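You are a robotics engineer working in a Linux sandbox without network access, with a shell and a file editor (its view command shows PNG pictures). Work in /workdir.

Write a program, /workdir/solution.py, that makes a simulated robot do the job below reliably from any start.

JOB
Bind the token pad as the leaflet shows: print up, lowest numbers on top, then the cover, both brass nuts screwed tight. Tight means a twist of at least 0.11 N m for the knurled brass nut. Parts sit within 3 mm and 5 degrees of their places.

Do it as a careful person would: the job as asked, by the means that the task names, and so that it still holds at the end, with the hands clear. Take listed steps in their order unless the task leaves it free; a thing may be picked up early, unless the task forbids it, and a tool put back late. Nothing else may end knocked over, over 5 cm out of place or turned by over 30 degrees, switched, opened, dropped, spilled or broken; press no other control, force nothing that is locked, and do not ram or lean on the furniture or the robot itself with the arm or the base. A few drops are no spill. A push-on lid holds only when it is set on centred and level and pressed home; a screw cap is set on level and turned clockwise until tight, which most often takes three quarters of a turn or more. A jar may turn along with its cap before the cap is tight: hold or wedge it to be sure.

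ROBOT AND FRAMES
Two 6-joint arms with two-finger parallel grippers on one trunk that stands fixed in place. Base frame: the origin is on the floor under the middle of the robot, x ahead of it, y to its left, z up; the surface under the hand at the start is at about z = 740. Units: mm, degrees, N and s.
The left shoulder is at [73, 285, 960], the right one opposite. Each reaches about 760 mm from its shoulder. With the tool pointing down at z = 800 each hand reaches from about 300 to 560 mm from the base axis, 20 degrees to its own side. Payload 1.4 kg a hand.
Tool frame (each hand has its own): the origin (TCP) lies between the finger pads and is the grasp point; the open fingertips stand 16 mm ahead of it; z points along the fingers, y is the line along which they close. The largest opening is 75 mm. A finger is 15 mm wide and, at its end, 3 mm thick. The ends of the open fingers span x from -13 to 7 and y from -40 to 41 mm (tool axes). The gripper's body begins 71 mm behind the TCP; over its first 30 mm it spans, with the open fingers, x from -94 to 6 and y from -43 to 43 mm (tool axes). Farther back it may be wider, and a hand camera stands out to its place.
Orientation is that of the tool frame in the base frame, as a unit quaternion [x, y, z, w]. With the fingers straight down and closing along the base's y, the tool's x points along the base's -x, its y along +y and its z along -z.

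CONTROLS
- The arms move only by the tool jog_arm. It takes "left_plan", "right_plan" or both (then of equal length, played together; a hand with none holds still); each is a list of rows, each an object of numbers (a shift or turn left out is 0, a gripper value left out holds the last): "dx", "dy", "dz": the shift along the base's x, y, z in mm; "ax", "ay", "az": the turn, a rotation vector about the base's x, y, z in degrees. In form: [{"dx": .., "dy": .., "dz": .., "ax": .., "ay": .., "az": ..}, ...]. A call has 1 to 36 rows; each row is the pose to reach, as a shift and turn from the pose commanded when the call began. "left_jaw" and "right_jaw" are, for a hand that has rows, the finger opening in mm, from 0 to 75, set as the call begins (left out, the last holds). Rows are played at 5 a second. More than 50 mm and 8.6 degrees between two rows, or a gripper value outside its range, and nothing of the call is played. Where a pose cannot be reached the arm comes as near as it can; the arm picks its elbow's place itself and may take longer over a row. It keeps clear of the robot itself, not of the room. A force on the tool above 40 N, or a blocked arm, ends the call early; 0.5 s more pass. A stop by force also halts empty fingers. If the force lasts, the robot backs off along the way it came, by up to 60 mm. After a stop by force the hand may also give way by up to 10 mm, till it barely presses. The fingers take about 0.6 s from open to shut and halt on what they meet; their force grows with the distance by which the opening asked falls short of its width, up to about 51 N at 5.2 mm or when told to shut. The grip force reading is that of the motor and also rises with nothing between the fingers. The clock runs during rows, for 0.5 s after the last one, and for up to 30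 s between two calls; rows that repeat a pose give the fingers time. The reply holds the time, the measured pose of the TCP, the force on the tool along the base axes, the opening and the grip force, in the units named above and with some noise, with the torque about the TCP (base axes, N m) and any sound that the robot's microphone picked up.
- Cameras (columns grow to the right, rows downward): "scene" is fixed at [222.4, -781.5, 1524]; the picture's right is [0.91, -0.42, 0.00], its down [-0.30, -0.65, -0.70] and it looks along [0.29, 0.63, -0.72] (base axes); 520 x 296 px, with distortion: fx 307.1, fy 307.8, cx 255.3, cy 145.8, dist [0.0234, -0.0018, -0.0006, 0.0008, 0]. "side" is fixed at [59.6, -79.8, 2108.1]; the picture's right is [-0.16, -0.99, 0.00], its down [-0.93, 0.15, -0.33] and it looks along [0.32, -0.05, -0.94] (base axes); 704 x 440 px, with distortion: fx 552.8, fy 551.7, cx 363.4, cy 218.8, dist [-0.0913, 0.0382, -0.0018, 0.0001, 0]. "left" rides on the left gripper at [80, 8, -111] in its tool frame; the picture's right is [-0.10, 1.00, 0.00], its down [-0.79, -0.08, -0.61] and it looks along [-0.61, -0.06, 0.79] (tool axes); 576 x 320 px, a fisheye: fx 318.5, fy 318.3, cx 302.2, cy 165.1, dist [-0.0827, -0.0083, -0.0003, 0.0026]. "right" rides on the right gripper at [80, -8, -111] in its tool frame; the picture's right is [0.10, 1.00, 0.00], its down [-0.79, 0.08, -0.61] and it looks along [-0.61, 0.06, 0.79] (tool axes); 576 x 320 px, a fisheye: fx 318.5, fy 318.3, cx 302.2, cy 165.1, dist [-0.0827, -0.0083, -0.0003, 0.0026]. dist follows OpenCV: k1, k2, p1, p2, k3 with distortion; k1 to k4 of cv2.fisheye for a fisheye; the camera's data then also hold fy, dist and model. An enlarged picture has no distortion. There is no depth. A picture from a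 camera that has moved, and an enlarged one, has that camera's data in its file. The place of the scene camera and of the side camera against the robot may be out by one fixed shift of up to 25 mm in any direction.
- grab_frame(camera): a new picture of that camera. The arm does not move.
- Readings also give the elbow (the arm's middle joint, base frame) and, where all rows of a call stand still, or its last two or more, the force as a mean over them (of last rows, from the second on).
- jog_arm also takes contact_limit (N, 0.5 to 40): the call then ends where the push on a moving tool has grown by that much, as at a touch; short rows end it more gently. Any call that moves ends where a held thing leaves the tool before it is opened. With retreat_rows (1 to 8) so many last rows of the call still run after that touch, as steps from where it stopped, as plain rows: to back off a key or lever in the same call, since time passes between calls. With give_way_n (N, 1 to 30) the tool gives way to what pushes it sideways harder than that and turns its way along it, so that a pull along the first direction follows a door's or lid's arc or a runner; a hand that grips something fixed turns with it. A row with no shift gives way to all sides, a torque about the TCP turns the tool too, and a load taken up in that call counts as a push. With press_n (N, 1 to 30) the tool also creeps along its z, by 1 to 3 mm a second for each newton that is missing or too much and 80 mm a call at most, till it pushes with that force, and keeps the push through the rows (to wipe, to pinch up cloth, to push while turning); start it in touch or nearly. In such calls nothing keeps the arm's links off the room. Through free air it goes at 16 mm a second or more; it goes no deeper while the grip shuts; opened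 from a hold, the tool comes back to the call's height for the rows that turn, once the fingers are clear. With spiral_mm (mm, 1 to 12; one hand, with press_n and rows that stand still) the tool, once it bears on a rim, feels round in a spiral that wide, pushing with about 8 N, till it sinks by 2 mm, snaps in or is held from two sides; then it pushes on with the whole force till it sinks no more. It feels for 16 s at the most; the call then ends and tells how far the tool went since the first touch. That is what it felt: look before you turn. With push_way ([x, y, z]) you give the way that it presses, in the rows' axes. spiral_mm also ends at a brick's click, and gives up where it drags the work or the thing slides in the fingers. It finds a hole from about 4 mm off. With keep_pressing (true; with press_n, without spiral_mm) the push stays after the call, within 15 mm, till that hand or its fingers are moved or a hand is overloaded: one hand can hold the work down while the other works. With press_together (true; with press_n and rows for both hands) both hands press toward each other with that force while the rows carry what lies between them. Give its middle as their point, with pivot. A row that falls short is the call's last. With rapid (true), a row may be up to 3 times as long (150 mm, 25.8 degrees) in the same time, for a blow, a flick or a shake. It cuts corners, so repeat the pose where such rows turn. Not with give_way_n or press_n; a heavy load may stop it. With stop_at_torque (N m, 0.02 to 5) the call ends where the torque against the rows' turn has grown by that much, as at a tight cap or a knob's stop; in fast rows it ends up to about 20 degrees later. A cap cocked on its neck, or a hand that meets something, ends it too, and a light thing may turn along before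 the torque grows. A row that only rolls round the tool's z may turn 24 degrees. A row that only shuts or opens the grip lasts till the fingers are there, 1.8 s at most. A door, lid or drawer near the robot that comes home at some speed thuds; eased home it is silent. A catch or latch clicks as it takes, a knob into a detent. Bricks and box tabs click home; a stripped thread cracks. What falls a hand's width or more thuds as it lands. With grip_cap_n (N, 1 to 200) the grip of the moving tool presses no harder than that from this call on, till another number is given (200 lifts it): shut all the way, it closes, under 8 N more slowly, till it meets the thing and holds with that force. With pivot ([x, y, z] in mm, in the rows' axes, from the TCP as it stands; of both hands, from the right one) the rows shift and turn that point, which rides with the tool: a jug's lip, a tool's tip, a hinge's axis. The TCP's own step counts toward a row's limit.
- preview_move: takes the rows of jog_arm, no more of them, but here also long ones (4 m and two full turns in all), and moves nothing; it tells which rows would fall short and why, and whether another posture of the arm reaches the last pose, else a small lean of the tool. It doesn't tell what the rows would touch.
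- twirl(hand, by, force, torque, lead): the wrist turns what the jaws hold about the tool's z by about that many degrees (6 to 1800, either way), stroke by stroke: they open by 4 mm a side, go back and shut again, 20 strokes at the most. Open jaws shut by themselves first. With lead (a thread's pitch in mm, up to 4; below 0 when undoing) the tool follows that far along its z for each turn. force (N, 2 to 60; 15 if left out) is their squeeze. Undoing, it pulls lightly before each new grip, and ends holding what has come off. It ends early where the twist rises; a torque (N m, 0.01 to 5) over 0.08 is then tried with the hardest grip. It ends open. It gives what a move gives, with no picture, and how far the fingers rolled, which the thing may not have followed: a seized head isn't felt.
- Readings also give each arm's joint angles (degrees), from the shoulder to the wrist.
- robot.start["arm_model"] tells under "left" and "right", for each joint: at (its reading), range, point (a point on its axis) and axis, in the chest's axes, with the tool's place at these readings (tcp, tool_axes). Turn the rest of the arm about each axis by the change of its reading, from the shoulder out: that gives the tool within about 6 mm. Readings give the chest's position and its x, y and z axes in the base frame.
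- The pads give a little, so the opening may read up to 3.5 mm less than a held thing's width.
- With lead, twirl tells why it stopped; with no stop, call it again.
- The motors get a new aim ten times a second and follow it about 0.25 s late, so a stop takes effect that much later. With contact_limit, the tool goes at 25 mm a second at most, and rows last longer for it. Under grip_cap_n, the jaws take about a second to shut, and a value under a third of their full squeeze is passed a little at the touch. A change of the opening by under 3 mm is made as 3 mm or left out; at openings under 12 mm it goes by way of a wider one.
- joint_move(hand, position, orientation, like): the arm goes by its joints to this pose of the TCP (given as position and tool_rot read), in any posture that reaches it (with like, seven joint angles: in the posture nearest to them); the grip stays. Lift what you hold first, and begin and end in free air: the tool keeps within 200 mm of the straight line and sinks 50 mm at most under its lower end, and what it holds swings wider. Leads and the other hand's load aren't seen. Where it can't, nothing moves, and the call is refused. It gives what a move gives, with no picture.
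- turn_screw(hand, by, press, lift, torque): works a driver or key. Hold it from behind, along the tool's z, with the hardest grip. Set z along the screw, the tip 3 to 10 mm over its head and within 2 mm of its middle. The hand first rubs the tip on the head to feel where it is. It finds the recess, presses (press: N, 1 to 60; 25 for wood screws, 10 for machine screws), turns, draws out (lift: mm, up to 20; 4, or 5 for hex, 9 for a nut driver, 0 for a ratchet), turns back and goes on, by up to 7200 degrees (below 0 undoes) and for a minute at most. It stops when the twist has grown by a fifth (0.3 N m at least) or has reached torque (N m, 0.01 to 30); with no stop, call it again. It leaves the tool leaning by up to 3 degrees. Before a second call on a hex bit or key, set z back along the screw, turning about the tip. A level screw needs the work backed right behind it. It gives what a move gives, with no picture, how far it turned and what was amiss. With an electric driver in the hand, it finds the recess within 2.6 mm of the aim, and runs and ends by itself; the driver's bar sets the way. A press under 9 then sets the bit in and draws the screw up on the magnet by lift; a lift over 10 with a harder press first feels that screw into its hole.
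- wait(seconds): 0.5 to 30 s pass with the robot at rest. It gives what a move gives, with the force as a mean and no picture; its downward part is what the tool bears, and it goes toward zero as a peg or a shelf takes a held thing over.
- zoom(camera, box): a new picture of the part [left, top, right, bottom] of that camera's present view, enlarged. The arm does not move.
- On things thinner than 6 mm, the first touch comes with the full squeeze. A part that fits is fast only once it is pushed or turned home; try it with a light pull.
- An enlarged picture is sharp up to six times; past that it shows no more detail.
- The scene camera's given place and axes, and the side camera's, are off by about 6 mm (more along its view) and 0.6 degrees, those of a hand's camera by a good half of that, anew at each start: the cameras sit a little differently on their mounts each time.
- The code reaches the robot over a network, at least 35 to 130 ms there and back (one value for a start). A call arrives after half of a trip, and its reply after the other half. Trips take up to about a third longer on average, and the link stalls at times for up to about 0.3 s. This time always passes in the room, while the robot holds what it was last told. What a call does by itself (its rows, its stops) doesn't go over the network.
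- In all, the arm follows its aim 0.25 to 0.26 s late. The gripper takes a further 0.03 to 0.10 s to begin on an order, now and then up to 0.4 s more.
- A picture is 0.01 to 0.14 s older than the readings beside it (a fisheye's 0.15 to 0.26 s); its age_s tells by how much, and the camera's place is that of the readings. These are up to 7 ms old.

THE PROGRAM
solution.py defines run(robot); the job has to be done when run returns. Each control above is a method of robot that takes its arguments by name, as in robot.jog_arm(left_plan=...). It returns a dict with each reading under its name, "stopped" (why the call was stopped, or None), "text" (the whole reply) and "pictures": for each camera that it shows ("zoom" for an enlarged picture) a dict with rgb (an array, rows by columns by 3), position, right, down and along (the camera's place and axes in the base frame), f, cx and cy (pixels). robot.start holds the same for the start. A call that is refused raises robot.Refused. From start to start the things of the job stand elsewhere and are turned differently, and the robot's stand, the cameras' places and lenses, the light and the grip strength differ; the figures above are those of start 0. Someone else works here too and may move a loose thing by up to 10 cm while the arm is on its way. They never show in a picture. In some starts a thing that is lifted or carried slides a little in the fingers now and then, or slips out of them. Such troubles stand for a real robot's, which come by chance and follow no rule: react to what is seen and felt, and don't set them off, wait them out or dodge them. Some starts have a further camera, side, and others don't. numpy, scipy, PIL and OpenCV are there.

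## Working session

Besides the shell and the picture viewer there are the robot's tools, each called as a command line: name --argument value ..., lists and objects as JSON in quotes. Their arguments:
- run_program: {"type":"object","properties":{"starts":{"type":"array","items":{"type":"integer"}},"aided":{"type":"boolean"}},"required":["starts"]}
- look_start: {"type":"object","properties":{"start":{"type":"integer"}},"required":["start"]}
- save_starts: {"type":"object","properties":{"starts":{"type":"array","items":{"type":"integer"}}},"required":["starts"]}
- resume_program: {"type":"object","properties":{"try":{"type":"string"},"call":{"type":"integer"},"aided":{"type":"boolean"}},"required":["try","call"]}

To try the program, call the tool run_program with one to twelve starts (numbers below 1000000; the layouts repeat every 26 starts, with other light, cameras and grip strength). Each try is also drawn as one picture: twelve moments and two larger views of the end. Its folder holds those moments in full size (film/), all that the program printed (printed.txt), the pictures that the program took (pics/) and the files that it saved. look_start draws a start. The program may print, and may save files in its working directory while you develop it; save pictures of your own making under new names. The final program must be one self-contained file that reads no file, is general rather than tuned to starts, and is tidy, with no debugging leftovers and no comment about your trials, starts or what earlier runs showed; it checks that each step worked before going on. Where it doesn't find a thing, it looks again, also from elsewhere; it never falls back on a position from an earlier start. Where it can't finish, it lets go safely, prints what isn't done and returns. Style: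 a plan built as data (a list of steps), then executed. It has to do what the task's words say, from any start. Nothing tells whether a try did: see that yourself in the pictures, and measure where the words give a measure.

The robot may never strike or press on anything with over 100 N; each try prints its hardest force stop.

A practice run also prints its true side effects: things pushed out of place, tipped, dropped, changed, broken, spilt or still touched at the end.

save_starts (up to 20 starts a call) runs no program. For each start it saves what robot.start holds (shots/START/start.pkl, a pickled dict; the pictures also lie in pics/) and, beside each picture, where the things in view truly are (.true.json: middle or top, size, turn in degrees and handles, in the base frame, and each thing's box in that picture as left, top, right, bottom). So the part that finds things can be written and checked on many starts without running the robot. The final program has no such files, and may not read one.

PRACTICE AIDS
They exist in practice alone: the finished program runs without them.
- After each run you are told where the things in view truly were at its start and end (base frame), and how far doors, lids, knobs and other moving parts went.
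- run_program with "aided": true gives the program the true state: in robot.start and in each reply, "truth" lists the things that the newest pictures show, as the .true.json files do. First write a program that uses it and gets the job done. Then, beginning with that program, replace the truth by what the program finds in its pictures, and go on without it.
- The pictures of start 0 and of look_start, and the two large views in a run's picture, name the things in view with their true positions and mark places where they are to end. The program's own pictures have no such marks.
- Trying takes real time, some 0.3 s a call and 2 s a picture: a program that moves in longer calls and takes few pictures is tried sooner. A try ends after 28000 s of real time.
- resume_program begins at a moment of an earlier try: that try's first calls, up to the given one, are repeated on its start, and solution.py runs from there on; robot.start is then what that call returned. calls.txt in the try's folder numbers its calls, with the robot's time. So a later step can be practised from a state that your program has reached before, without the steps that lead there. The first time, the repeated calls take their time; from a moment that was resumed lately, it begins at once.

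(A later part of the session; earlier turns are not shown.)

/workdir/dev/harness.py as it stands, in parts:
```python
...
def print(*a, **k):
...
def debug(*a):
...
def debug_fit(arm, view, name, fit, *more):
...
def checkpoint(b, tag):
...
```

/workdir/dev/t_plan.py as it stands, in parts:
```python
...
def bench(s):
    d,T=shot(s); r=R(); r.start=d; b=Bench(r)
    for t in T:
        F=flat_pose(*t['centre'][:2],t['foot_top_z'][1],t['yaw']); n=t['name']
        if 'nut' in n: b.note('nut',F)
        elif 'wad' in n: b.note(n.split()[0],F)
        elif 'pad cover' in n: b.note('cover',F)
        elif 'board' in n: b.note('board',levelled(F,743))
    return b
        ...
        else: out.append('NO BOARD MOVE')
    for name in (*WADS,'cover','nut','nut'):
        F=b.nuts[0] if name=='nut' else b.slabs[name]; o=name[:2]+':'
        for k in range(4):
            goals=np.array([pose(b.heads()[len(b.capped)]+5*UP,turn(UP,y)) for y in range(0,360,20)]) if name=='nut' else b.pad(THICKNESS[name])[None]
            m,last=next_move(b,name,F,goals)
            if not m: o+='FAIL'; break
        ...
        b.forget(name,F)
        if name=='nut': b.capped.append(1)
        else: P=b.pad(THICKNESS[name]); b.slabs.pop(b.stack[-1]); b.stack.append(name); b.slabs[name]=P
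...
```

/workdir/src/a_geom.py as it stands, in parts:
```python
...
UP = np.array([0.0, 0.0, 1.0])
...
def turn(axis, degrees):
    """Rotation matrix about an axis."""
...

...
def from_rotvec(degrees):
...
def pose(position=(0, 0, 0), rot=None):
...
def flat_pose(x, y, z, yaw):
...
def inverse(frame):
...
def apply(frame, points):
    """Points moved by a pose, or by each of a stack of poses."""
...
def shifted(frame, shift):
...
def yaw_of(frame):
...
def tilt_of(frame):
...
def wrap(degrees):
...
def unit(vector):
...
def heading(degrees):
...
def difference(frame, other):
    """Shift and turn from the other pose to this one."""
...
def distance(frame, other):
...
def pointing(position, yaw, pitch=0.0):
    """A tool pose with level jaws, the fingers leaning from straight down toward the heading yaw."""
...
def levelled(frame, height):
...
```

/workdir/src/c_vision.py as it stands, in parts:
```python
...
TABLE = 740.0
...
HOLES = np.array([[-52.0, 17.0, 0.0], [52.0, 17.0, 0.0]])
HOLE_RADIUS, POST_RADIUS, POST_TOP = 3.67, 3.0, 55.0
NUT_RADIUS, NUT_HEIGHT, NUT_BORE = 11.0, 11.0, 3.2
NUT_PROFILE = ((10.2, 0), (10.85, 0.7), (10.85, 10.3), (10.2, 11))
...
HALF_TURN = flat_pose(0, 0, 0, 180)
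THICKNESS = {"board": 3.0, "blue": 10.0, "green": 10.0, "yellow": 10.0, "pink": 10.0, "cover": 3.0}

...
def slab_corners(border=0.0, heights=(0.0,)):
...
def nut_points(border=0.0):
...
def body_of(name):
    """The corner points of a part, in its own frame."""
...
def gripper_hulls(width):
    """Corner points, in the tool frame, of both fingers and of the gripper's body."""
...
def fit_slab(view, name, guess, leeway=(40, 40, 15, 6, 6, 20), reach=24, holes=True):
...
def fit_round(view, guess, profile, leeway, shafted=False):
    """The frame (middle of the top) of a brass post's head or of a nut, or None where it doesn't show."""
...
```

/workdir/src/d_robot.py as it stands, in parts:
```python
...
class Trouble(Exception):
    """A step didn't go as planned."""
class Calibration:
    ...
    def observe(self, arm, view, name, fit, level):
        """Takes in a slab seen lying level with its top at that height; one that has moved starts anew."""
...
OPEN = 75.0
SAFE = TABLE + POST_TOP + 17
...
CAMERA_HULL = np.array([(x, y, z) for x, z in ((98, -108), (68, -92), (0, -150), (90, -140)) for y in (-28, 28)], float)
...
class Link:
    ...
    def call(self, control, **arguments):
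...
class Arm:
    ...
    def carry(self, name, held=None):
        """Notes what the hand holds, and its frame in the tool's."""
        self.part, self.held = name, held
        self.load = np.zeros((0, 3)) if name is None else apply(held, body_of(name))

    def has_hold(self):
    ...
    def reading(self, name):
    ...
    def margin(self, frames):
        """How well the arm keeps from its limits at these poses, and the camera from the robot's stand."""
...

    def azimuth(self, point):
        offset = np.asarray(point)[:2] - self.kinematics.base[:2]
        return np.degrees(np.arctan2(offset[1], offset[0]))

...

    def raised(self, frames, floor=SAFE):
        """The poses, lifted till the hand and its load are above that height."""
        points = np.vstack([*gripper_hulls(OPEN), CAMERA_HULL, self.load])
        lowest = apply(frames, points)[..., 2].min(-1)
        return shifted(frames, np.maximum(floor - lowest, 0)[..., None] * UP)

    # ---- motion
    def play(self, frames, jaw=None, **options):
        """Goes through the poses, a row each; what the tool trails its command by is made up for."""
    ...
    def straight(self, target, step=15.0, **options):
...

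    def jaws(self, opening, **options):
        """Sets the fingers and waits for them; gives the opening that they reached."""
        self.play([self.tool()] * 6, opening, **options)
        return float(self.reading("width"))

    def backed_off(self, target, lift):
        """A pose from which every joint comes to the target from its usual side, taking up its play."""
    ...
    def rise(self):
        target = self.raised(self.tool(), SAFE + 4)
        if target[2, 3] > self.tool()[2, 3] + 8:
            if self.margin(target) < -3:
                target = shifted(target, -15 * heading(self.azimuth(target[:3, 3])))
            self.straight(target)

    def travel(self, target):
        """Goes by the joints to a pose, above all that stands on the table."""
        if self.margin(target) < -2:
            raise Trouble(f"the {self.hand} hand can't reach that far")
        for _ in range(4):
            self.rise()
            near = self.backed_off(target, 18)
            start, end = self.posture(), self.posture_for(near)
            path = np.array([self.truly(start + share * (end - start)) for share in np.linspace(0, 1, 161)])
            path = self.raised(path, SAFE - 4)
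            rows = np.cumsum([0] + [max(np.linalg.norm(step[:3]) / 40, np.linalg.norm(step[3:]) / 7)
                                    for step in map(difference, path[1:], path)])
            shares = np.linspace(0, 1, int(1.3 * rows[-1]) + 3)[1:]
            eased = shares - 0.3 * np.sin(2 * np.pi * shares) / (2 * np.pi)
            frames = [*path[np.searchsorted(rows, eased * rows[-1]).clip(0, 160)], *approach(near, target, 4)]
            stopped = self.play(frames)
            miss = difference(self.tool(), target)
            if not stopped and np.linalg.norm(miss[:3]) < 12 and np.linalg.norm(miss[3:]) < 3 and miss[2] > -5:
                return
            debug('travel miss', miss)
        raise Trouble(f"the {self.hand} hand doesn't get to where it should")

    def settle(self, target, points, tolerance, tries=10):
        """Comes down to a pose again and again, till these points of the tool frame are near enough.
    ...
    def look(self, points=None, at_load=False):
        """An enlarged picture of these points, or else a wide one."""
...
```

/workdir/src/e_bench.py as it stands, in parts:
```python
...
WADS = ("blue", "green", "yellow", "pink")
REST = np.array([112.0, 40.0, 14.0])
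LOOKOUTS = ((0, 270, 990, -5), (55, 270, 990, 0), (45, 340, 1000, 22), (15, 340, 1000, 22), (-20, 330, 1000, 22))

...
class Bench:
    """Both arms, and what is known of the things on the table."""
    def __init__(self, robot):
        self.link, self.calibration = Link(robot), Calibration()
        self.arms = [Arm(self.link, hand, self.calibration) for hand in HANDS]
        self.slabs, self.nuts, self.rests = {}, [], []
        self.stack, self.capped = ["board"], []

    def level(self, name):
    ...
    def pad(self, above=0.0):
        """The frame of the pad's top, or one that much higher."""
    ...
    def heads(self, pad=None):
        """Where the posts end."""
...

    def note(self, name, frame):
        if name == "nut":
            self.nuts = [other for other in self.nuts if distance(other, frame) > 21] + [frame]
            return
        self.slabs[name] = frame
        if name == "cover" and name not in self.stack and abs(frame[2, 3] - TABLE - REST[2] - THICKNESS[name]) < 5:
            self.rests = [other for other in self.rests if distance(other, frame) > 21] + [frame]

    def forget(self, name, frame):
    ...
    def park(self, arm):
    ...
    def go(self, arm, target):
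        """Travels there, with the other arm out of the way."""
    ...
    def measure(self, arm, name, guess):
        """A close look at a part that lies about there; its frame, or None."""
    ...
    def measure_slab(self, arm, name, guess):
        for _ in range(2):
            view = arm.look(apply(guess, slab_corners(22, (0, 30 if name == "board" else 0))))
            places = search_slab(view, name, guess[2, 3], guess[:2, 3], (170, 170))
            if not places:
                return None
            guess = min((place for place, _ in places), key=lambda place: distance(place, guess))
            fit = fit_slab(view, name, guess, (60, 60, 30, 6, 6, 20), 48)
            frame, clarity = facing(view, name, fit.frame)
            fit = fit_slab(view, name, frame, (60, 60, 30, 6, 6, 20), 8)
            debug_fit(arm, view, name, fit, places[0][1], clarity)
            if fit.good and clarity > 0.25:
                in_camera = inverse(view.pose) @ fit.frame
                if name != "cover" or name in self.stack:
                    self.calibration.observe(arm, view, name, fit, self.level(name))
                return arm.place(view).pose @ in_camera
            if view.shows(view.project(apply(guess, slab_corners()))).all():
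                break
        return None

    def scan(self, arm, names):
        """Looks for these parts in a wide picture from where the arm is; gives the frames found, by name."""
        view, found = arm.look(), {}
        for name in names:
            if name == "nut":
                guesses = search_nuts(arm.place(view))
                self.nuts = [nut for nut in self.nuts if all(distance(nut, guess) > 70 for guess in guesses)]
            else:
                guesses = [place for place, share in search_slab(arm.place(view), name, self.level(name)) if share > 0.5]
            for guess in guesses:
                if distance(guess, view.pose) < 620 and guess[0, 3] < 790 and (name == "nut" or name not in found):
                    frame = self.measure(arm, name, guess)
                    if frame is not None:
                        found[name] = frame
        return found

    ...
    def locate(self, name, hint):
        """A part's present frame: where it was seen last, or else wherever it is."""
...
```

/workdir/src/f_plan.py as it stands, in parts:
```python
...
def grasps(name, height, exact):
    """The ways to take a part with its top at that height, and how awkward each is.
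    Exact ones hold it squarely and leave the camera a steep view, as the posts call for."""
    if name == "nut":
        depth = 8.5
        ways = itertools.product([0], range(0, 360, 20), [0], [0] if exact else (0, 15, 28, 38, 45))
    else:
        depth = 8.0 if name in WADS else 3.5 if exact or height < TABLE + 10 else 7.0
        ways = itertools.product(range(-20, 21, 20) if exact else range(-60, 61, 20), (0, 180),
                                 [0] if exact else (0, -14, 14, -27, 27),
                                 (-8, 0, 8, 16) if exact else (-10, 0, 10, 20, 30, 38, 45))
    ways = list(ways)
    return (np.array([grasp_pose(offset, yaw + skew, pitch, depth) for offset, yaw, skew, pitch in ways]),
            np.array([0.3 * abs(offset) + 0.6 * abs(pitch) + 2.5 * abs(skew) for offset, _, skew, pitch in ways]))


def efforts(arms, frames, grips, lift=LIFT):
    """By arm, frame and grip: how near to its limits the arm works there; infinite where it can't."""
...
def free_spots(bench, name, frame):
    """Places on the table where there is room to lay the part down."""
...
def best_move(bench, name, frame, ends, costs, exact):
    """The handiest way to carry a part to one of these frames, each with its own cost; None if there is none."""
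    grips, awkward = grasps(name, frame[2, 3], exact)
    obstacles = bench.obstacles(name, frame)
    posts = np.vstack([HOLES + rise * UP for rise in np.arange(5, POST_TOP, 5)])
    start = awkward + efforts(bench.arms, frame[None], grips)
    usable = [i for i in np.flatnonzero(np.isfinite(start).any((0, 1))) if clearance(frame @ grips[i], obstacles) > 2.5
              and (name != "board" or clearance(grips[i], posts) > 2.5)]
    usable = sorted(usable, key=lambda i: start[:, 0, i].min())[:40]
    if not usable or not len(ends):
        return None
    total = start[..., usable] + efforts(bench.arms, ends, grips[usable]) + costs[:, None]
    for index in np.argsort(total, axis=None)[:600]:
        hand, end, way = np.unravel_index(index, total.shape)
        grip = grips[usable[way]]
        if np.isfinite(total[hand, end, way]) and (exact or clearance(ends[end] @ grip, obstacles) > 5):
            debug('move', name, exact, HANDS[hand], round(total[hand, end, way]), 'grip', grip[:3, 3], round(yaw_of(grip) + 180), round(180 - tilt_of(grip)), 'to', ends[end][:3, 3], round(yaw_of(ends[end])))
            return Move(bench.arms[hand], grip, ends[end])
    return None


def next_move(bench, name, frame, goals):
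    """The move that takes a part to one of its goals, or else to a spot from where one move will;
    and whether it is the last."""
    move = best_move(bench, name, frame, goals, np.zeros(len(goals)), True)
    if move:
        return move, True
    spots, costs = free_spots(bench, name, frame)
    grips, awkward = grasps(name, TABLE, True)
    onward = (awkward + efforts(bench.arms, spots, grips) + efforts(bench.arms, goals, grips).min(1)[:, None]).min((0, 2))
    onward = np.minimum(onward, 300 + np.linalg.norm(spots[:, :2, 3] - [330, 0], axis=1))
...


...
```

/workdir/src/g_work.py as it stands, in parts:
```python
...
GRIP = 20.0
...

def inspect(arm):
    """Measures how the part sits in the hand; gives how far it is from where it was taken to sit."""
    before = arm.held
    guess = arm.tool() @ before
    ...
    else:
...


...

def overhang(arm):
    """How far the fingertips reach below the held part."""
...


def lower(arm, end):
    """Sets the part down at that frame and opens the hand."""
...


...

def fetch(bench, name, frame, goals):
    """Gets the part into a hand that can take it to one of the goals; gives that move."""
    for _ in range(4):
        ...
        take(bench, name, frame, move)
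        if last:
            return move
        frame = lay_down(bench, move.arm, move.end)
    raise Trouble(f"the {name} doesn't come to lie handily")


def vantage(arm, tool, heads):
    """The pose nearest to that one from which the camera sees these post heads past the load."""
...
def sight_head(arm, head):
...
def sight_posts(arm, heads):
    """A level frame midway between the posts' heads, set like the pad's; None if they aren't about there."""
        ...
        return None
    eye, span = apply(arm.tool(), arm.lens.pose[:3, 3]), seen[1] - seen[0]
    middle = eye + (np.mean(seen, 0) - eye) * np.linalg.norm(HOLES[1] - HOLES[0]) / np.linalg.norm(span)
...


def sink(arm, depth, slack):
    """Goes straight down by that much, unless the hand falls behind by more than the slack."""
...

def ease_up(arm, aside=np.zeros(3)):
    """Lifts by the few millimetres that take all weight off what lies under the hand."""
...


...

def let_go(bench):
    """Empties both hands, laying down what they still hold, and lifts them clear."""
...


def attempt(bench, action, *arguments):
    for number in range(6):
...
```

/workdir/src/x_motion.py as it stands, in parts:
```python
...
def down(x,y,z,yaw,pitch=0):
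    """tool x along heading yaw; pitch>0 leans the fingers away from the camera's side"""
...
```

```bash
cd /workdir && cp -r src dev/src_v1 && rm src/x_motion.py && python3 - <<'E'
import re
def sub(p,old,new):
    s=open(p).read(); assert s.count(old)==1,(p,old,s.count(old)); open(p,'w').write(s.replace(old,new))
sub('src/c_vision.py','"board": 3.0,','"board": 3.7,')
# --- arm
p='src/d_robot.py'
sub(p,'''        self.part, self.held = name, held
''','''        self.part, self.held = name, held
        self.floor = TABLE + 34 if name == "board" else SAFE
''')
sub(p,'''    def raised(self, frames, floor=SAFE):
        """The poses, lifted till the hand and its load are above that height."""
        points = np.vstack([*gripper_hulls(OPEN), CAMERA_HULL, self.load])
        lowest = apply(frames, points)[..., 2].min(-1)
        return shifted(frames, np.maximum(floor - lowest, 0)[..., None] * UP)
''','''    def raised(self, frames, extra=0.0):
        """The poses, lifted till the hand and its load are above all that stands on the table."""
        points = np.vstack([*gripper_hulls(OPEN), CAMERA_HULL, self.load])
        lowest = apply(frames, points)[..., 2].min(-1)
        return shifted(frames, np.maximum(self.floor + extra - lowest, 0)[..., None] * UP)
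''')
sub(p,'self.raised(self.tool(), SAFE + 4)','self.raised(self.tool(), 4)')
sub(p,'self.raised(path, SAFE - 4)','self.raised(path, -4)')
sub(p,'''        for _ in range(4):
            self.rise()
            near = self.backed_off(target, 18)
''','''        near = self.backed_off(target, 18 if self.margin(shifted(target, 18 * UP)) > 2 else 0)
        for _ in range(4):
            self.rise()
''')
sub(p,'''    def jaws(self, opening''','''    def reach(self, target, step, tolerance):
        """Goes straight to a pose, and adds what the joints' friction has swallowed."""
        for _ in range(3):
            self.straight(target, step)
            if distance(self.tool(), target) < tolerance:
                return

    def jaws(self, opening''')
# --- bench
p='src/e_bench.py'
sub(p,'((0, 270, 990, -5), (55, 270, 990, 0),','((0, 250, 985, 2), (55, 260, 985, 3),')
sub(p,'''        self.stack, self.capped = ["board"], []
''','''        self.stack = ["board"]
''')
sub(p,'distance(nut, guess) > 70','distance(nut, guess) > 40')
sub(p,'''                if name != "cover" or name in self.stack:
                    self.calibration.observe(arm, view, name, fit, self.level(name))
''','''                if name not in self.stack and self.on_posts(fit.frame):
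                    self.calibration.observe(arm, view, name, fit, self.pad(THICKNESS[name])[2, 3])
                elif name != "cover" or name in self.stack:
                    self.calibration.observe(arm, view, name, fit, self.level(name))
''')
sub(p,'''    def note(self, name, frame):''','''    def on_posts(self, frame):
        """Whether a slab at this frame has the posts in its holes."""
        if self.stack[-1] not in self.slabs:
            return False
        return np.linalg.norm((apply(frame, HOLES) - self.heads())[:, :2], axis=1).max() < 12

    def note(self, name, frame):''')
# --- planner
p='src/f_plan.py'
s=open(p).read()
s=s.replace('depth = 8.0 if name in WADS else 3.5 if exact or height < TABLE + 10 else 7.0',
 'depth = 8.0 if name in WADS else 7.0 if TABLE + 10 < height < TABLE + 25 else 3.5')
s=s.replace('''    """The handiest way to carry a part to one of these frames, each with its own cost; None if there is none."""''',
'''    """The handiest way to carry a part to one of these frames; None if there is none.
    The costs are those of the frames, for both arms or for each."""''')
s=s.replace('usable]) + costs[:, None]','usable]) + costs[..., None]')
s=s[:s.index('def next_move')]+'''def next_move(bench, name, frame, goals, goal_costs):
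    """The move that takes a part to one of its goals, or else to a spot from where one move will;
    and whether it is the last."""
    move = best_move(bench, name, frame, goals, goal_costs, True)
    if move:
        return move, True
    spots, costs = free_spots(bench, name, frame)
    grips, awkward = grasps(name, TABLE, True)
    arrival = (efforts(bench.arms, goals, grips) + goal_costs[..., None]).min(1, keepdims=True)
    onward = (awkward + efforts(bench.arms, spots, grips) + arrival).min((0, 2))
    onward = np.minimum(onward, 300 + np.linalg.norm(spots[:, :2, 3] - [330, 0], axis=1))
    return best_move(bench, name, frame, spots, costs + onward + 0.05 * distance(spots, frame), False), False


def turning_costs(arms, heads):
    """By arm and post: how awkward it is to turn a nut there."""
    costs = []
    for arm in arms:
        frames = np.array([flat_pose(*head, arm.azimuth(head)) for head in heads])
        grips = np.array([pointing(14 * UP, yaw) for yaw in (-60, 0, 60)])
        costs.append(efforts([arm], frames, grips, 42)[0].max(1))
    return np.array(costs)


def site_costs(bench, sites):
    """How awkward it is to build the pad on a board that lies at each of these frames."""
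    grips, awkward = grasps("blue", TABLE, True)
    costs = (awkward + efforts(bench.arms, shifted(sites, 10 * UP), grips, 90)).min((0, 2))
    return costs + sum(turning_costs(bench.arms, apply(sites, [hole + 50 * UP])[:, 0]).min(0) for hole in HOLES)
'''
open(p,'w').write(s)

# --- handling
p='src/g_work.py'
s=open(p).read()
a=s.index('def inspect'); b=s.index('def overhang')
s=s[:a]+'''def sight_nut(arm, guess):
    """The frame of a nut that is at the guessed height, held or not; None if it doesn't show."""
    view = arm.look(apply(guess, nut_points(14)), at_load=True)
    return fit_round(view, guess, NUT_PROFILE, (10, 10, 0.05, 0.05, 0.05, 0.05))


def inspect(arm):
    """Measures how the part sits in the hand; gives how far it is from where it was taken to sit."""
    before = arm.held
    guess = arm.tool() @ before
    if arm.part == "nut":
        frame = sight_nut(arm, guess)
        if frame is not None:
            eye, seen = arm.eye(), frame[:3, 3]
            level = unit(np.cross(UP, arm.tool()[:3, 1]))
            frame[:3, 3] = eye + (seen - eye) * ((guess[:3, 3] - eye) @ level) / ((seen - eye) @ level) \\
                if abs(unit(seen - eye) @ level) > 0.3 else seen
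    else:
        view = arm.look(apply(guess, slab_corners(12)), at_load=True)
        fit = fit_slab(view, arm.part, arm.tool() @ before, (30, 30, 20, 12, 12, 20), 48)
        fit = fit_slab(view, arm.part, fit.frame, (10, 10, 10, 5, 5, 5), 8)
        debug_fit(arm, view, arm.part, fit)
        frame = fit.frame if fit.good else None
    if frame is None:
        return None
    arm.carry(arm.part, inverse(arm.tool()) @ frame)
    debug('inhand', difference(inverse(before) @ arm.held, np.eye(4)))
    return np.linalg.norm(arm.load - apply(before, body_of(arm.part)), axis=1).max()


def take(bench, name, frame, move):
    """Picks the part up, if it still lies where the move expects it."""
    arm, planned = move.arm, frame
    bench.go(arm, arm.raised(frame @ move.grip))
    for gap in (18, 0):
        frame = bench.measure(arm, name, frame)
        if frame is None or distance(frame, planned) > 14 or abs(wrap(yaw_of(frame) - yaw_of(planned))) > 7:
            raise Trouble(f"the {name} isn't where it was")
        if gap:
            arm.straight(frame @ pose(gap * UP) @ move.grip)
    target = frame @ move.grip
    miss = difference(arm.tool(), frame @ pose(18 * UP) @ move.grip)
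    if np.linalg.norm(miss[:2]) > (1.2 if name == "nut" else 2.0) or np.linalg.norm(miss[3:]) > 1.2:
        arm.settle(frame @ pose(12 * UP) @ move.grip, [[0, 0, 16]], 1.0 if name == "nut" else 1.6)
    arm.straight(target, 4)
    debug('at grasp', difference(arm.tool(), target), arm.reading('wrist_force'))
    for _ in range(3):
        if arm.tool()[2, 3] > target[2, 3] + 1.5:
            arm.straight(shifted(arm.tool(), -2.2 * UP))
    if arm.tool()[2, 3] > target[2, 3] + 3:
        raise Trouble(f"the fingers don't get down beside the {name}")
    arm.jaws(0, grip_cap_n=GRIP)
    debug('shut', difference(arm.tool(), target), arm.reading('width'), arm.reading('grip_force'))
    if name == "nut":
        held = inverse(arm.tool()) @ frame
        held[1, 3] = 0
    else:
        held = inverse(arm.tool()) @ frame @ pose(rot=turn(UP, wrap(2 * yaw_of(move.grip)) / 2 * 0.7))
    arm.carry(name, held)
    bench.forget(name, frame)
    arm.straight(shifted(arm.tool(), 20 * UP), 5)
    arm.rise()
    inspect(arm)


'''+s[b:]
s=s.replace('def fetch(bench, name, frame, goals):','def fetch(bench, name, frame, goals, goal_costs):').replace('next_move(bench, name, frame, goals)','next_move(bench, name, frame, goals, goal_costs)')
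s=s.replace('''gives that move."""''','''gives that arm."""').replace('X','X''' if False else '''gives that arm."""''').replace('''        if last:
            return move
''','''        if last:
            return move.arm
''')
s=s.replace('eye, span = apply(arm.tool(), arm.lens.pose[:3, 3]), seen[1] - seen[0]','eye, span = arm.eye(), seen[1] - seen[0]')
a=s.index('def ease_up'); b=s.index('def let_go')
s=s[:a]+s[b:s.index('def attempt')].rstrip()+'\n'
open(p,'w').write(s)
sub('src/d_robot.py','''    def azimuth(self, point):''','''    def eye(self):
        return apply(self.tool(), self.lens.pose[:3, 3] + self.mount_shift)

    def azimuth(self, point):''')
E
cat > src/h_stack.py <<'E'


# ------------------------------------------------------ building the stack

def place_board(bench):
    """Leaves the back board where it lies, unless the hands would work there at the limit of their reach."""
    for _ in range(3):
        frame = bench.locate("board", bench.slabs.get("board"))
        cost = site_costs(bench, frame[None])[0]
        debug('site', cost)
        if cost < 30:
            return
        spots, costs = free_spots(bench, "board", frame)
        costs += 3 * site_costs(bench, spots) + 0.1 * distance(spots, frame)
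        move = best_move(bench, "board", frame, spots, costs, False)
        if move is None or site_costs(bench, move.end[None])[0] > cost - 15:
            break
        take(bench, "board", frame, move)
        lay_down(bench, move.arm, move.end)
    if not np.isfinite(site_costs(bench, bench.pad()[None])[0]):
        raise Trouble("the back board lies out of the hands' reach")


def aim_at_posts(bench, arm):
    """Looks past the held slab for the posts; gives the frame between their heads."""
    top = bench.stack[-1]
    for _ in range(4):
        over = levelled(bench.pad(), TABLE + POST_TOP + THICKNESS[arm.part] + 18)
        bench.go(arm, vantage(arm, over @ inverse(arm.held), bench.heads()))
        if inspect(arm) is None:
            raise Trouble(f"the {arm.part} can't be made out in the hand")
        posts = sight_posts(arm, bench.heads())
        if posts is not None:
            bench.slabs[top] = levelled(posts, bench.level(top))
            return posts
        if bench.measure(arm, top, bench.pad()) is None:
            bench.locate(top, bench.pad())
    raise Trouble("the posts can't be made out")


def descent(name, way):
    """The frames that a slab goes through against that of the posts' heads, and how deep its holes must get.
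    A hole's lower edge catches where a post's thread ends, if it rubs there. So a wad leans, and pushes
    the posts along the way it leans: then they only touch the holes' upper edges."""
    def at(depth, leaning, pushed):
        middle = HOLES.mean(0)
        place = pose(middle + [2.5 * way * pushed, -2.5 * pushed, -depth], from_rotvec([5 * leaning, 3 * way * leaning, 0]))
        return place @ pose(THICKNESS[name] * UP - middle)

    if name == "cover":
        return [at(depth, 0, 0) for depth in (*np.arange(-4.5, 6), 6, 6)], 3.0
    frames = [at(depth, 1, np.clip((depth - 4) / 8, 0, 1)) for depth in range(-7, 14)]
    return frames + [at(14, 0.6, 1), at(15, 0.3, 1), at(16, 0, 1), at(16, 0, 1)], 11.0


def thread(bench, arm):
    """Brings the held slab's holes over the posts and down on them."""
    name = arm.part
    for number in range(4):
        posts = aim_at_posts(bench, arm)
        frames, needed = descent(name, (-1) ** (number + len(bench.stack)))
        for _ in range(3):
            if overhang(arm) + THICKNESS[name] < 2.5:
                raise Trouble(f"the {name} has slid to the fingers' ends")
            arm.settle(posts @ frames[0] @ inverse(arm.held), apply(arm.held, HOLES), 0.5)
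            slid = inspect(arm)
            if slid is not None and slid < 1.2:
                break
        arm.play([posts @ frame @ inverse(arm.held) for frame in frames[1:]])
        seen = inspect(arm) is not None
        depths = posts[2, 3] - apply(arm.tool() @ arm.held, HOLES - THICKNESS[name] * UP)[:, 2]
        debug('RESULT', name, 'PASS' if depths.min() > needed else 'FAIL', depths, arm.reading('wrist_force'))
        if seen and depths.min() > needed:
            return
        arm.straight(shifted(arm.tool(), 25 * UP), 3)
    raise Trouble(f"the {name} doesn't go onto the posts")


def is_seated(bench, name, frame):
    gaps = apply(frame, HOLES)[:, 2] - bench.pad(THICKNESS[name])[2, 3]
    debug('seat', name, gaps, tilt_of(frame), bench.on_posts(frame))
    return bench.on_posts(frame) and gaps.max() < 2.0 and tilt_of(frame) < 1.3


def stack(bench, name):
    """Puts a slab over the posts, flat on what is there already."""
    frame = bench.locate(name, bench.slabs.get(name))
    if not is_seated(bench, name, frame):
        arm = fetch(bench, name, frame, bench.pad(THICKNESS[name])[None], np.zeros(1))
        thread(bench, arm)
        seat = levelled(arm.tool() @ arm.held, bench.pad(THICKNESS[name])[2, 3])
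        bench.slabs[bench.stack[-1]] = shifted(seat, -THICKNESS[name] * UP)
        frame = set_down(bench, arm, seat)
        if not is_seated(bench, name, frame):
            raise Trouble(f"the {name} doesn't lie flat on the pad")
    del bench.slabs[bench.stack[-1]]
    bench.stack.append(name)
E
cat > src/i_nuts.py <<'E'


# ------------------------------------------------------------------- nuts

THREAD_START = TABLE + POST_TOP - 2.2 + NUT_HEIGHT
PITCH = 1.0
TIGHT = 0.22


def rolled(frame, centre, degrees):
    """The pose, turned clockwise about the upright through that point."""
    return pose(centre, turn(UP, -degrees)) @ pose(-centre) @ frame


def roll_range(arm, centre):
    """The headings between which the hand can turn clockwise about a nut there."""
    ends = []
    for way in (1, -1):
        yaws = arm.azimuth(centre) + way * np.arange(0, 112, 4)
        tools = np.array([[pointing(centre + rise * UP, yaw) for yaw in yaws] for rise in (4, 18)])
        ends.append(yaws[max(np.cumprod(arm.margin(tools).min(0) > 5).sum() - 1, 0)])
    return ends


def room_to_roll(arm, centre, yaw):
    """How far the hand turns clockwise till it has that heading."""
    middle = arm.azimuth(centre)
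    return wrap(yaw_of(arm.tool()) + 180 - middle) + middle - yaw


def nut_on_post(bench, post):
    """The frame of the nut on that post, at the height at which it is seen; None if the post is bare."""
    cover = bench.locate("cover", bench.pad())
    arm = min(bench.arms, key=lambda arm: distance(arm.tool(), cover))
    head = apply(cover, HOLES[post] + 14 * UP)
    frame = sight_nut(arm, pose(head))
    if frame is None:
        return None
    ray = frame[:3, 3] - arm.eye()
    point = arm.eye() + ray * ((head - arm.eye())[:2] @ ray[:2]) / (ray[:2] @ ray[:2])
    debug('on post', point - apply(cover, HOLES[post]))
    return pose(point) if np.linalg.norm((point - head)[:2]) < 2.5 and abs(point[2] - head[2]) < 8 else None


def set_nut(bench, arm, post):
    """Sets the held nut on the post's end, and keeps hold of it."""
    for _ in range(4):
        head = bench.heads()[post]
        tool = pointing(head, arm.azimuth(head) + 60)
        over = shifted(tool, head + (NUT_HEIGHT + 18) * UP - (tool @ arm.held)[:3, 3])
        bench.go(arm, vantage(arm, over, head[None]))
        if inspect(arm) is None or overhang(arm) + NUT_HEIGHT < 2.5:
            raise Trouble("the nut doesn't sit well in the fingers")
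        seen = sight_head(arm, head)
        if seen is None or np.linalg.norm(seen - head) > 8:
            if bench.measure(arm, "cover", bench.pad()) is None:
                bench.locate("cover", bench.pad())
            continue
        for _ in range(3):
            over = shifted(tool, seen + (NUT_HEIGHT + 4) * UP - (tool @ arm.held)[:3, 3])
            arm.settle(over, arm.held[None, :3, 3], 0.5)
            slid = inspect(arm)
            if slid is not None and slid < 1.2:
                break
        sink(arm, 12, 5)
        inspect(arm)
        nut = arm.tool() @ arm.held
        debug('RESULT nut', 'PASS' if seen[2] + NUT_HEIGHT - nut[2, 3] > 1.3 else 'FAIL', seen + NUT_HEIGHT * UP - nut[:3, 3], arm.reading('wrist_force'))
        if seen[2] + NUT_HEIGHT - nut[2, 3] > 1.3:
            arm.carry(None)
            return np.array([*nut[:2, 3], THREAD_START])
        arm.straight(shifted(arm.tool(), 20 * UP), 4)
    raise Trouble("the nut doesn't go onto the post")


def stop_pressing(arm):
    arm.play([arm.tool()] * 4, press_n=1)


def regrip(arm, centre, yaw, force):
    """Lets the nut go, turns back to that heading and takes it by its upper half; gives its middle."""
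    if arm.reading("width") < 30:
        stop_pressing(arm)
        start = pointing(centre + 12 * UP, yaw_of(arm.tool()) + 180)
        span = room_to_roll(arm, centre, yaw)
        turning = [rolled(start, centre, angle) for angle in np.linspace(0, span, int(abs(span) / 7.7) + 2)]
        arm.play([arm.tool()] * 2 + [start] + turning + turning[-1:], 44)
    nut = sight_nut(arm, pose(centre))
    if nut is None or distance(nut, pose(centre)) > 9:
        raise Trouble("the nut isn't on its post")
    target = pointing(nut[:3, 3] + 11 * UP, yaw)
    if distance(arm.tool(), target) > 1.5:
        arm.reach(target, 4, 2.0)
    width = arm.jaws(0, grip_cap_n=force)
    debug('regrip', nut[:3, 3] - centre, difference(arm.tool(), target)[:3], width)
    if not -5 < width - 2 * NUT_RADIUS < 3:
        raise Trouble("the fingers have missed the nut")
    return apply(arm.tool(), apply(inverse(arm.tool()), nut[:3, 3]) * [1, 0, 1]) * [1, 1, 0] + centre[2] * UP


def twist(arm):
    """The torque that the hand turns clockwise with, as a mean of some readings."""
    moments = [arm.reading("moment")[2]]
    for _ in range(3):
        arm.link.call("wait", seconds=0.5)
        moments.append(arm.reading("moment")[2])
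    return np.mean(moments)


def tighten(arm, centre):
    """Turns in small steps, pressing the pad on the table so that it stays; tells whether the nut is tight.
    A twist that stays high without growing means that the pad turns along."""
    in_tool, high = apply(inverse(arm.tool()), centre), 0
    arm.play([arm.tool()] * 8, press_n=26)
    for step in range(12):
        tool = arm.tool()
        arm.play([rolled(tool, apply(tool, in_tool), angle) for angle in (2.5, 5, 7.5)], press_n=26)
        torque = twist(arm)
        high += torque > 0.7 * TIGHT
        debug('tighten', step, round(torque, 3), arm.reading('wrist_force'), arm.tool()[:3, 3])
        if high >= 5 or high >= 2 and torque > TIGHT:
            return True
        if step >= 5 and not high and torque < 0.4 * TIGHT:
            break
    return False


def run_down(bench, arm, centre):
    """Turns the nut stroke by stroke till it is tight. The hand holds it, or stands open around it."""
    seat = bench.pad(NUT_HEIGHT)[2, 3]
    for _ in range(26):
        first, last = roll_range(arm, centre)
        if arm.reading("width") > 30 or room_to_roll(arm, centre, last) < 60:
            centre = regrip(arm, centre, first, GRIP)
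        tool, span = arm.tool(), room_to_roll(arm, centre, last)
        stopped = arm.play([rolled(tool, centre, angle) for angle in np.linspace(0, span, int(span / 7.7) + 2)[1:]],
                           press_n=9, stop_at_torque=0.13)
        turned = span - room_to_roll(arm, centre, last)
        centre = np.array([*(centre + arm.tool()[:3, 3] - rolled(tool, centre, turned)[:3, 3])[:2],
                           max(centre[2] - PITCH * turned / 360, seat)])
        debug('stroke', round(span), round(turned), centre, arm.reading('wrist_force'), arm.reading('moment'))
        if stopped:
            centre = regrip(arm, centre, min(first, arm.azimuth(centre) + 30), 200)
            if tighten(arm, centre):
                return
    raise Trouble("the nut turns and turns without getting tight")


def screw(bench, post):
    """Screws a nut tight on that post."""
    nut = nut_on_post(bench, post)
    costs = turning_costs(bench.arms, bench.heads()[[post]])
    if nut is None:
        hint = min(bench.nuts, key=lambda nut: distance(nut, bench.pad()), default=None)
        goals = np.array([flat_pose(*bench.heads()[post] + NUT_HEIGHT * UP, yaw) for yaw in range(0, 360, 20)])
        arm = fetch(bench, "nut", bench.locate("nut", hint), goals, costs)
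        centre = set_nut(bench, arm, post)
    else:
        arm, centre = bench.arms[costs.argmin()], nut[:3, 3]
        tool = pointing(centre + 14 * UP, roll_range(arm, centre)[0])
        bench.go(arm, arm.raised(tool))
        arm.straight(tool, 5)
    run_down(bench, arm, centre)
    stop_pressing(arm)
    let_go(bench)
    nut = nut_on_post(bench, post)
    if nut is None or nut[2, 3] > bench.slabs["cover"][2, 3] + NUT_HEIGHT + 2.5:
        raise Trouble("the nut isn't down on the cover")
E
cat > src/j_main.py <<'E'


# ---------------------------------------------------------------- the plan

def withdraw(bench):
    let_go(bench)
    for arm in bench.arms:
        bench.park(arm)


Step = collections.namedtuple("Step", "title action arguments")
PLAN = [
    Step("find the parts", Bench.survey, ()),
    Step("lay the back board within easy reach", place_board, ()),
    *[Step(f"put the {name} wad on the posts", stack, (name,)) for name in WADS],
    Step("put the cover on", stack, ("cover",)),
    Step("screw the first nut tight", screw, (0,)),
    Step("screw the second nut tight", screw, (1,)),
    Step("take the hands away", withdraw, ()),
]


def carry_out(bench, step, tries=8):
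    """Does a step; after a trouble it empties the hands and starts the step anew."""
    for number in range(tries):
        try:
            if number:
                let_go(bench)
            step.action(bench, *step.arguments)
            checkpoint(bench, step.title.split()[2] + str(PLAN.index(step)))
            return True
        except Trouble as trouble:
            print(f"Trouble: {trouble}")
    return False


def run(robot):
    bench = Bench(robot)
    for number, step in enumerate(PLAN):
        if not carry_out(bench, step):
            carry_out(bench, PLAN[-1], 2)
            print("Not done: " + "; ".join(step.title for step in PLAN[number:-1] or PLAN[-1:]))
            return
    print("Done: the pad is bound")
E
python3 - <<'E'
def sub(p,old,new):
    s=open(p).read(); assert s.count(old)==1,(p,old,s.count(old)); open(p,'w').write(s.replace(old,new))
p='/workdir/src/g_work.py'
s=open(p).read()
a=s.index('def lower'); b=s.index('def fetch')
s=s[:a]+'''def set_down(bench, arm, end):
    """Lowers the part to that frame and lets it go; gives the frame at which it is then found."""
    name = arm.part
    target = shifted(end @ inverse(arm.held), max(overhang(arm), 0) * UP)
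    if arm.tool()[2, 3] > target[2, 3] + 50:
        arm.straight(shifted(target, 14 * UP), 10)
    if arm.tool()[2, 3] > target[2, 3] + 1:
        arm.straight(target, 3)
    debug('lowered', difference(arm.tool(), target), arm.reading('wrist_force'))
    sink(arm, arm.tool()[2, 3] - target[2, 3] + 0.5, 3)
    arm.carry(None)
    arm.jaws(OPEN)
    arm.straight(shifted(arm.tool(), 20 * UP), 7)
    arm.rise()
    bench.note(name, end)
    frame = bench.measure(arm, name, end)
    return bench.locate(name, end) if frame is None else frame


def lay_down(bench, arm, end):
    """Carries the part to a spot on the table and sets it down."""
    bench.go(arm, arm.raised(end @ inverse(arm.held)))
    inspect(arm)
    return set_down(bench, arm, end)


'''+s[b:]
open(p,'w').write(s)
E
./mk.sh; python3 - <<'E'
p='/workdir/dev/t_plan.py'; s=open(p).read()
s=s.replace("levelled(F,743)","levelled(F,743.7)").replace("len(b.capped)","post").replace("    for name in (*WADS","    post=0\n    for name in (*WADS").replace("b.capped.append(1)","post+=1")
s=s.replace("next_move(b,name,F,goals)","next_move(b,name,F,goals,turning_costs(b.arms,b.heads()[[post]]) if name=='nut' else np.zeros(1))")
open(p,'w').write(s)
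E
cd dev && time python3 t_plan.py
```

```text
 0 board [ 492. -178.] cost 69 -> [ 490. -210.] turn 177 c0 bl:R45R16 gr:R0 ye:R0 pi:R8 co:R45s-14R0 nu:L38R0 nu:R45R0 2s
 1 board [453.  80.] cost inf -> [370. 150.] turn 44 c0 bl:L45L0 gr:R10s14L0 ye:L0 pi:R0L0 co:L45L0 nu:L0 nu:L45L0 3s
 2 board [ 316. -337.] cost 24 bl:R0 gr:R0 ye:L10R8 pi:R45s-27R8 co:R45R0 nu:L28R0 nu:R28R0 3s
 3 board [437. -53.] cost inf -> [430. -60.] turn 92 c0 bl:L38R0 gr:R0 ye:L16 pi:R8 co:R45R0 nu:L0R0 nu:R0 2s
 4 board [ 306. -128.] cost 1 bl:L45s14R0 gr:R16 ye:L8 pi:R10R0 co:R45s-14R0 nu:L0R0 nu:R0 2s
 5 board [401. -98.] cost 0 bl:L38R0 gr:R16 ye:L16 pi:R10R0 co:L38R0 nu:L45R0 nu:R0 2s
 6 board [480. -13.] cost inf -> [430.  60.] turn -112 c0 bl:L8 gr:L16 ye:L0 pi:R16 co:R45s-14L0 nu:L0 nu:R0L0 1s
 7 board [ 545. -218.] cost inf -> [ 430. -210.] turn 78 c0 bl:FAIL gr:R0 ye:L20R0 pi:R0 co:L45R0 nu:L0R0 nu:R28R0 3s
 8 board [374. -71.] cost 8 bl:L8 gr:R0R0 ye:L16 pi:R45R0 co:R16 nu:L28R0 nu:R0 1s
 9 board [509. -59.] cost inf -> [400.  30.] turn -59 c0 bl:L16 gr:R0R8 ye:L8 pi:R45s27R16 co:L45L0 nu:R0 nu:R0L0 2s
10 board [ 576. -226.] cost inf -> [ 460. -120.] turn -113 c0 bl:R0 gr:R0 ye:L10R0 pi:R0 co:L45R0 nu:R15R0 nu:R0 2s
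11 board [ 426. -150.] cost 13 bl:L45s27R0 gr:R0 ye:L0R0 pi:R8 co:R45R0 nu:L0R0 nu:R38R0 2s
12 board [336.   1.] cost 0 bl:L16 gr:R0R0 ye:L0 pi:R45s-14R0 co:L45L0 nu:L28L0 nu:R0 2s
13 board [472. -68.] cost inf -> [400. -30.] turn -40 c0 bl:L10L8 gr:R0 ye:R16 pi:R45R0 co:R45s-14R0 nu:L0R0 nu:R0 2s
14 board [ 482. -190.] cost 43 -> [ 460. -180.] turn -147 c0 bl:L45R0 gr:R0 ye:R8 pi:R45s-27R0 co:L45s14R0 nu:R0 nu:R0 2s
15 board [ 400. -106.] cost 10 bl:L45R0 gr:R0R0 ye:L8 pi:R45R0 co:R45s-27R0 nu:R0 nu:R38R0 2s
16 board [519. -85.] cost inf -> [ 460. -270.] turn 136 c0 bl:R16 gr:R0 ye:R0 pi:R16 co:R45s-14R0 nu:L0R0 nu:R45R0 2s
17 board [516. -98.] cost inf -> [400. -90.] turn -81 c0 bl:L16 gr:R0R0 ye:R16 pi:R0 co:FAIL nu:L0R0 nu:R0 2s
18 board [434. 162.] cost 14 bl:L38L0 gr:R0L0 ye:R0L0 pi:R45L0 co:R30L0 nu:L0 nu:R28L0 3s
19 board [485.  65.] cost inf -> [430.  60.] turn -168 c0 bl:L38L0 gr:R16 ye:L0 pi:R38L0 co:L45L0 nu:L0 nu:L0 2s
20 board [478. -94.] cost inf -> [ 460. -120.] turn -26 c0 bl:FAIL gr:R0 ye:L0R0 pi:R16 co:R45s-27R0 nu:R0 nu:R28R0 2s
21 board [463.   4.] cost inf -> [ 430. -240.] turn -69 c0 bl:L30R0 gr:R0 ye:L0R0 pi:R45s-27R0 co:R45R0 nu:L0R0 nu:R0 3s
22 board [ 463. -104.] cost inf -> [430. -90.] turn 56 c0 bl:L38R0 gr:R0 ye:R16 pi:R16 co:R45R0 nu:L0R0 nu:R0 2s
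23 board [424. 137.] cost 16 bl:L16 gr:R0L0 ye:L0 pi:R45s27L0 co:R45s-14L8 nu:L38L0 nu:R0L0 2s
24 board [ 498. -142.] cost inf -> [ 460. -120.] turn -147 c0 bl:L20R8 gr:R0 ye:R0 pi:R0 co:R45s-27R0 nu:L45R0 nu:R0 2s
25 board [474. 164.] cost inf -> [400. 150.] turn -93 c0 bl:L30L0 gr:R0L0 ye:L45L8 pi:R0L0 co:R45L0 nu:L0 nu:R38L0 3s
real	0m56.107s
user	0m53.925s
sys	0m2.006s
```

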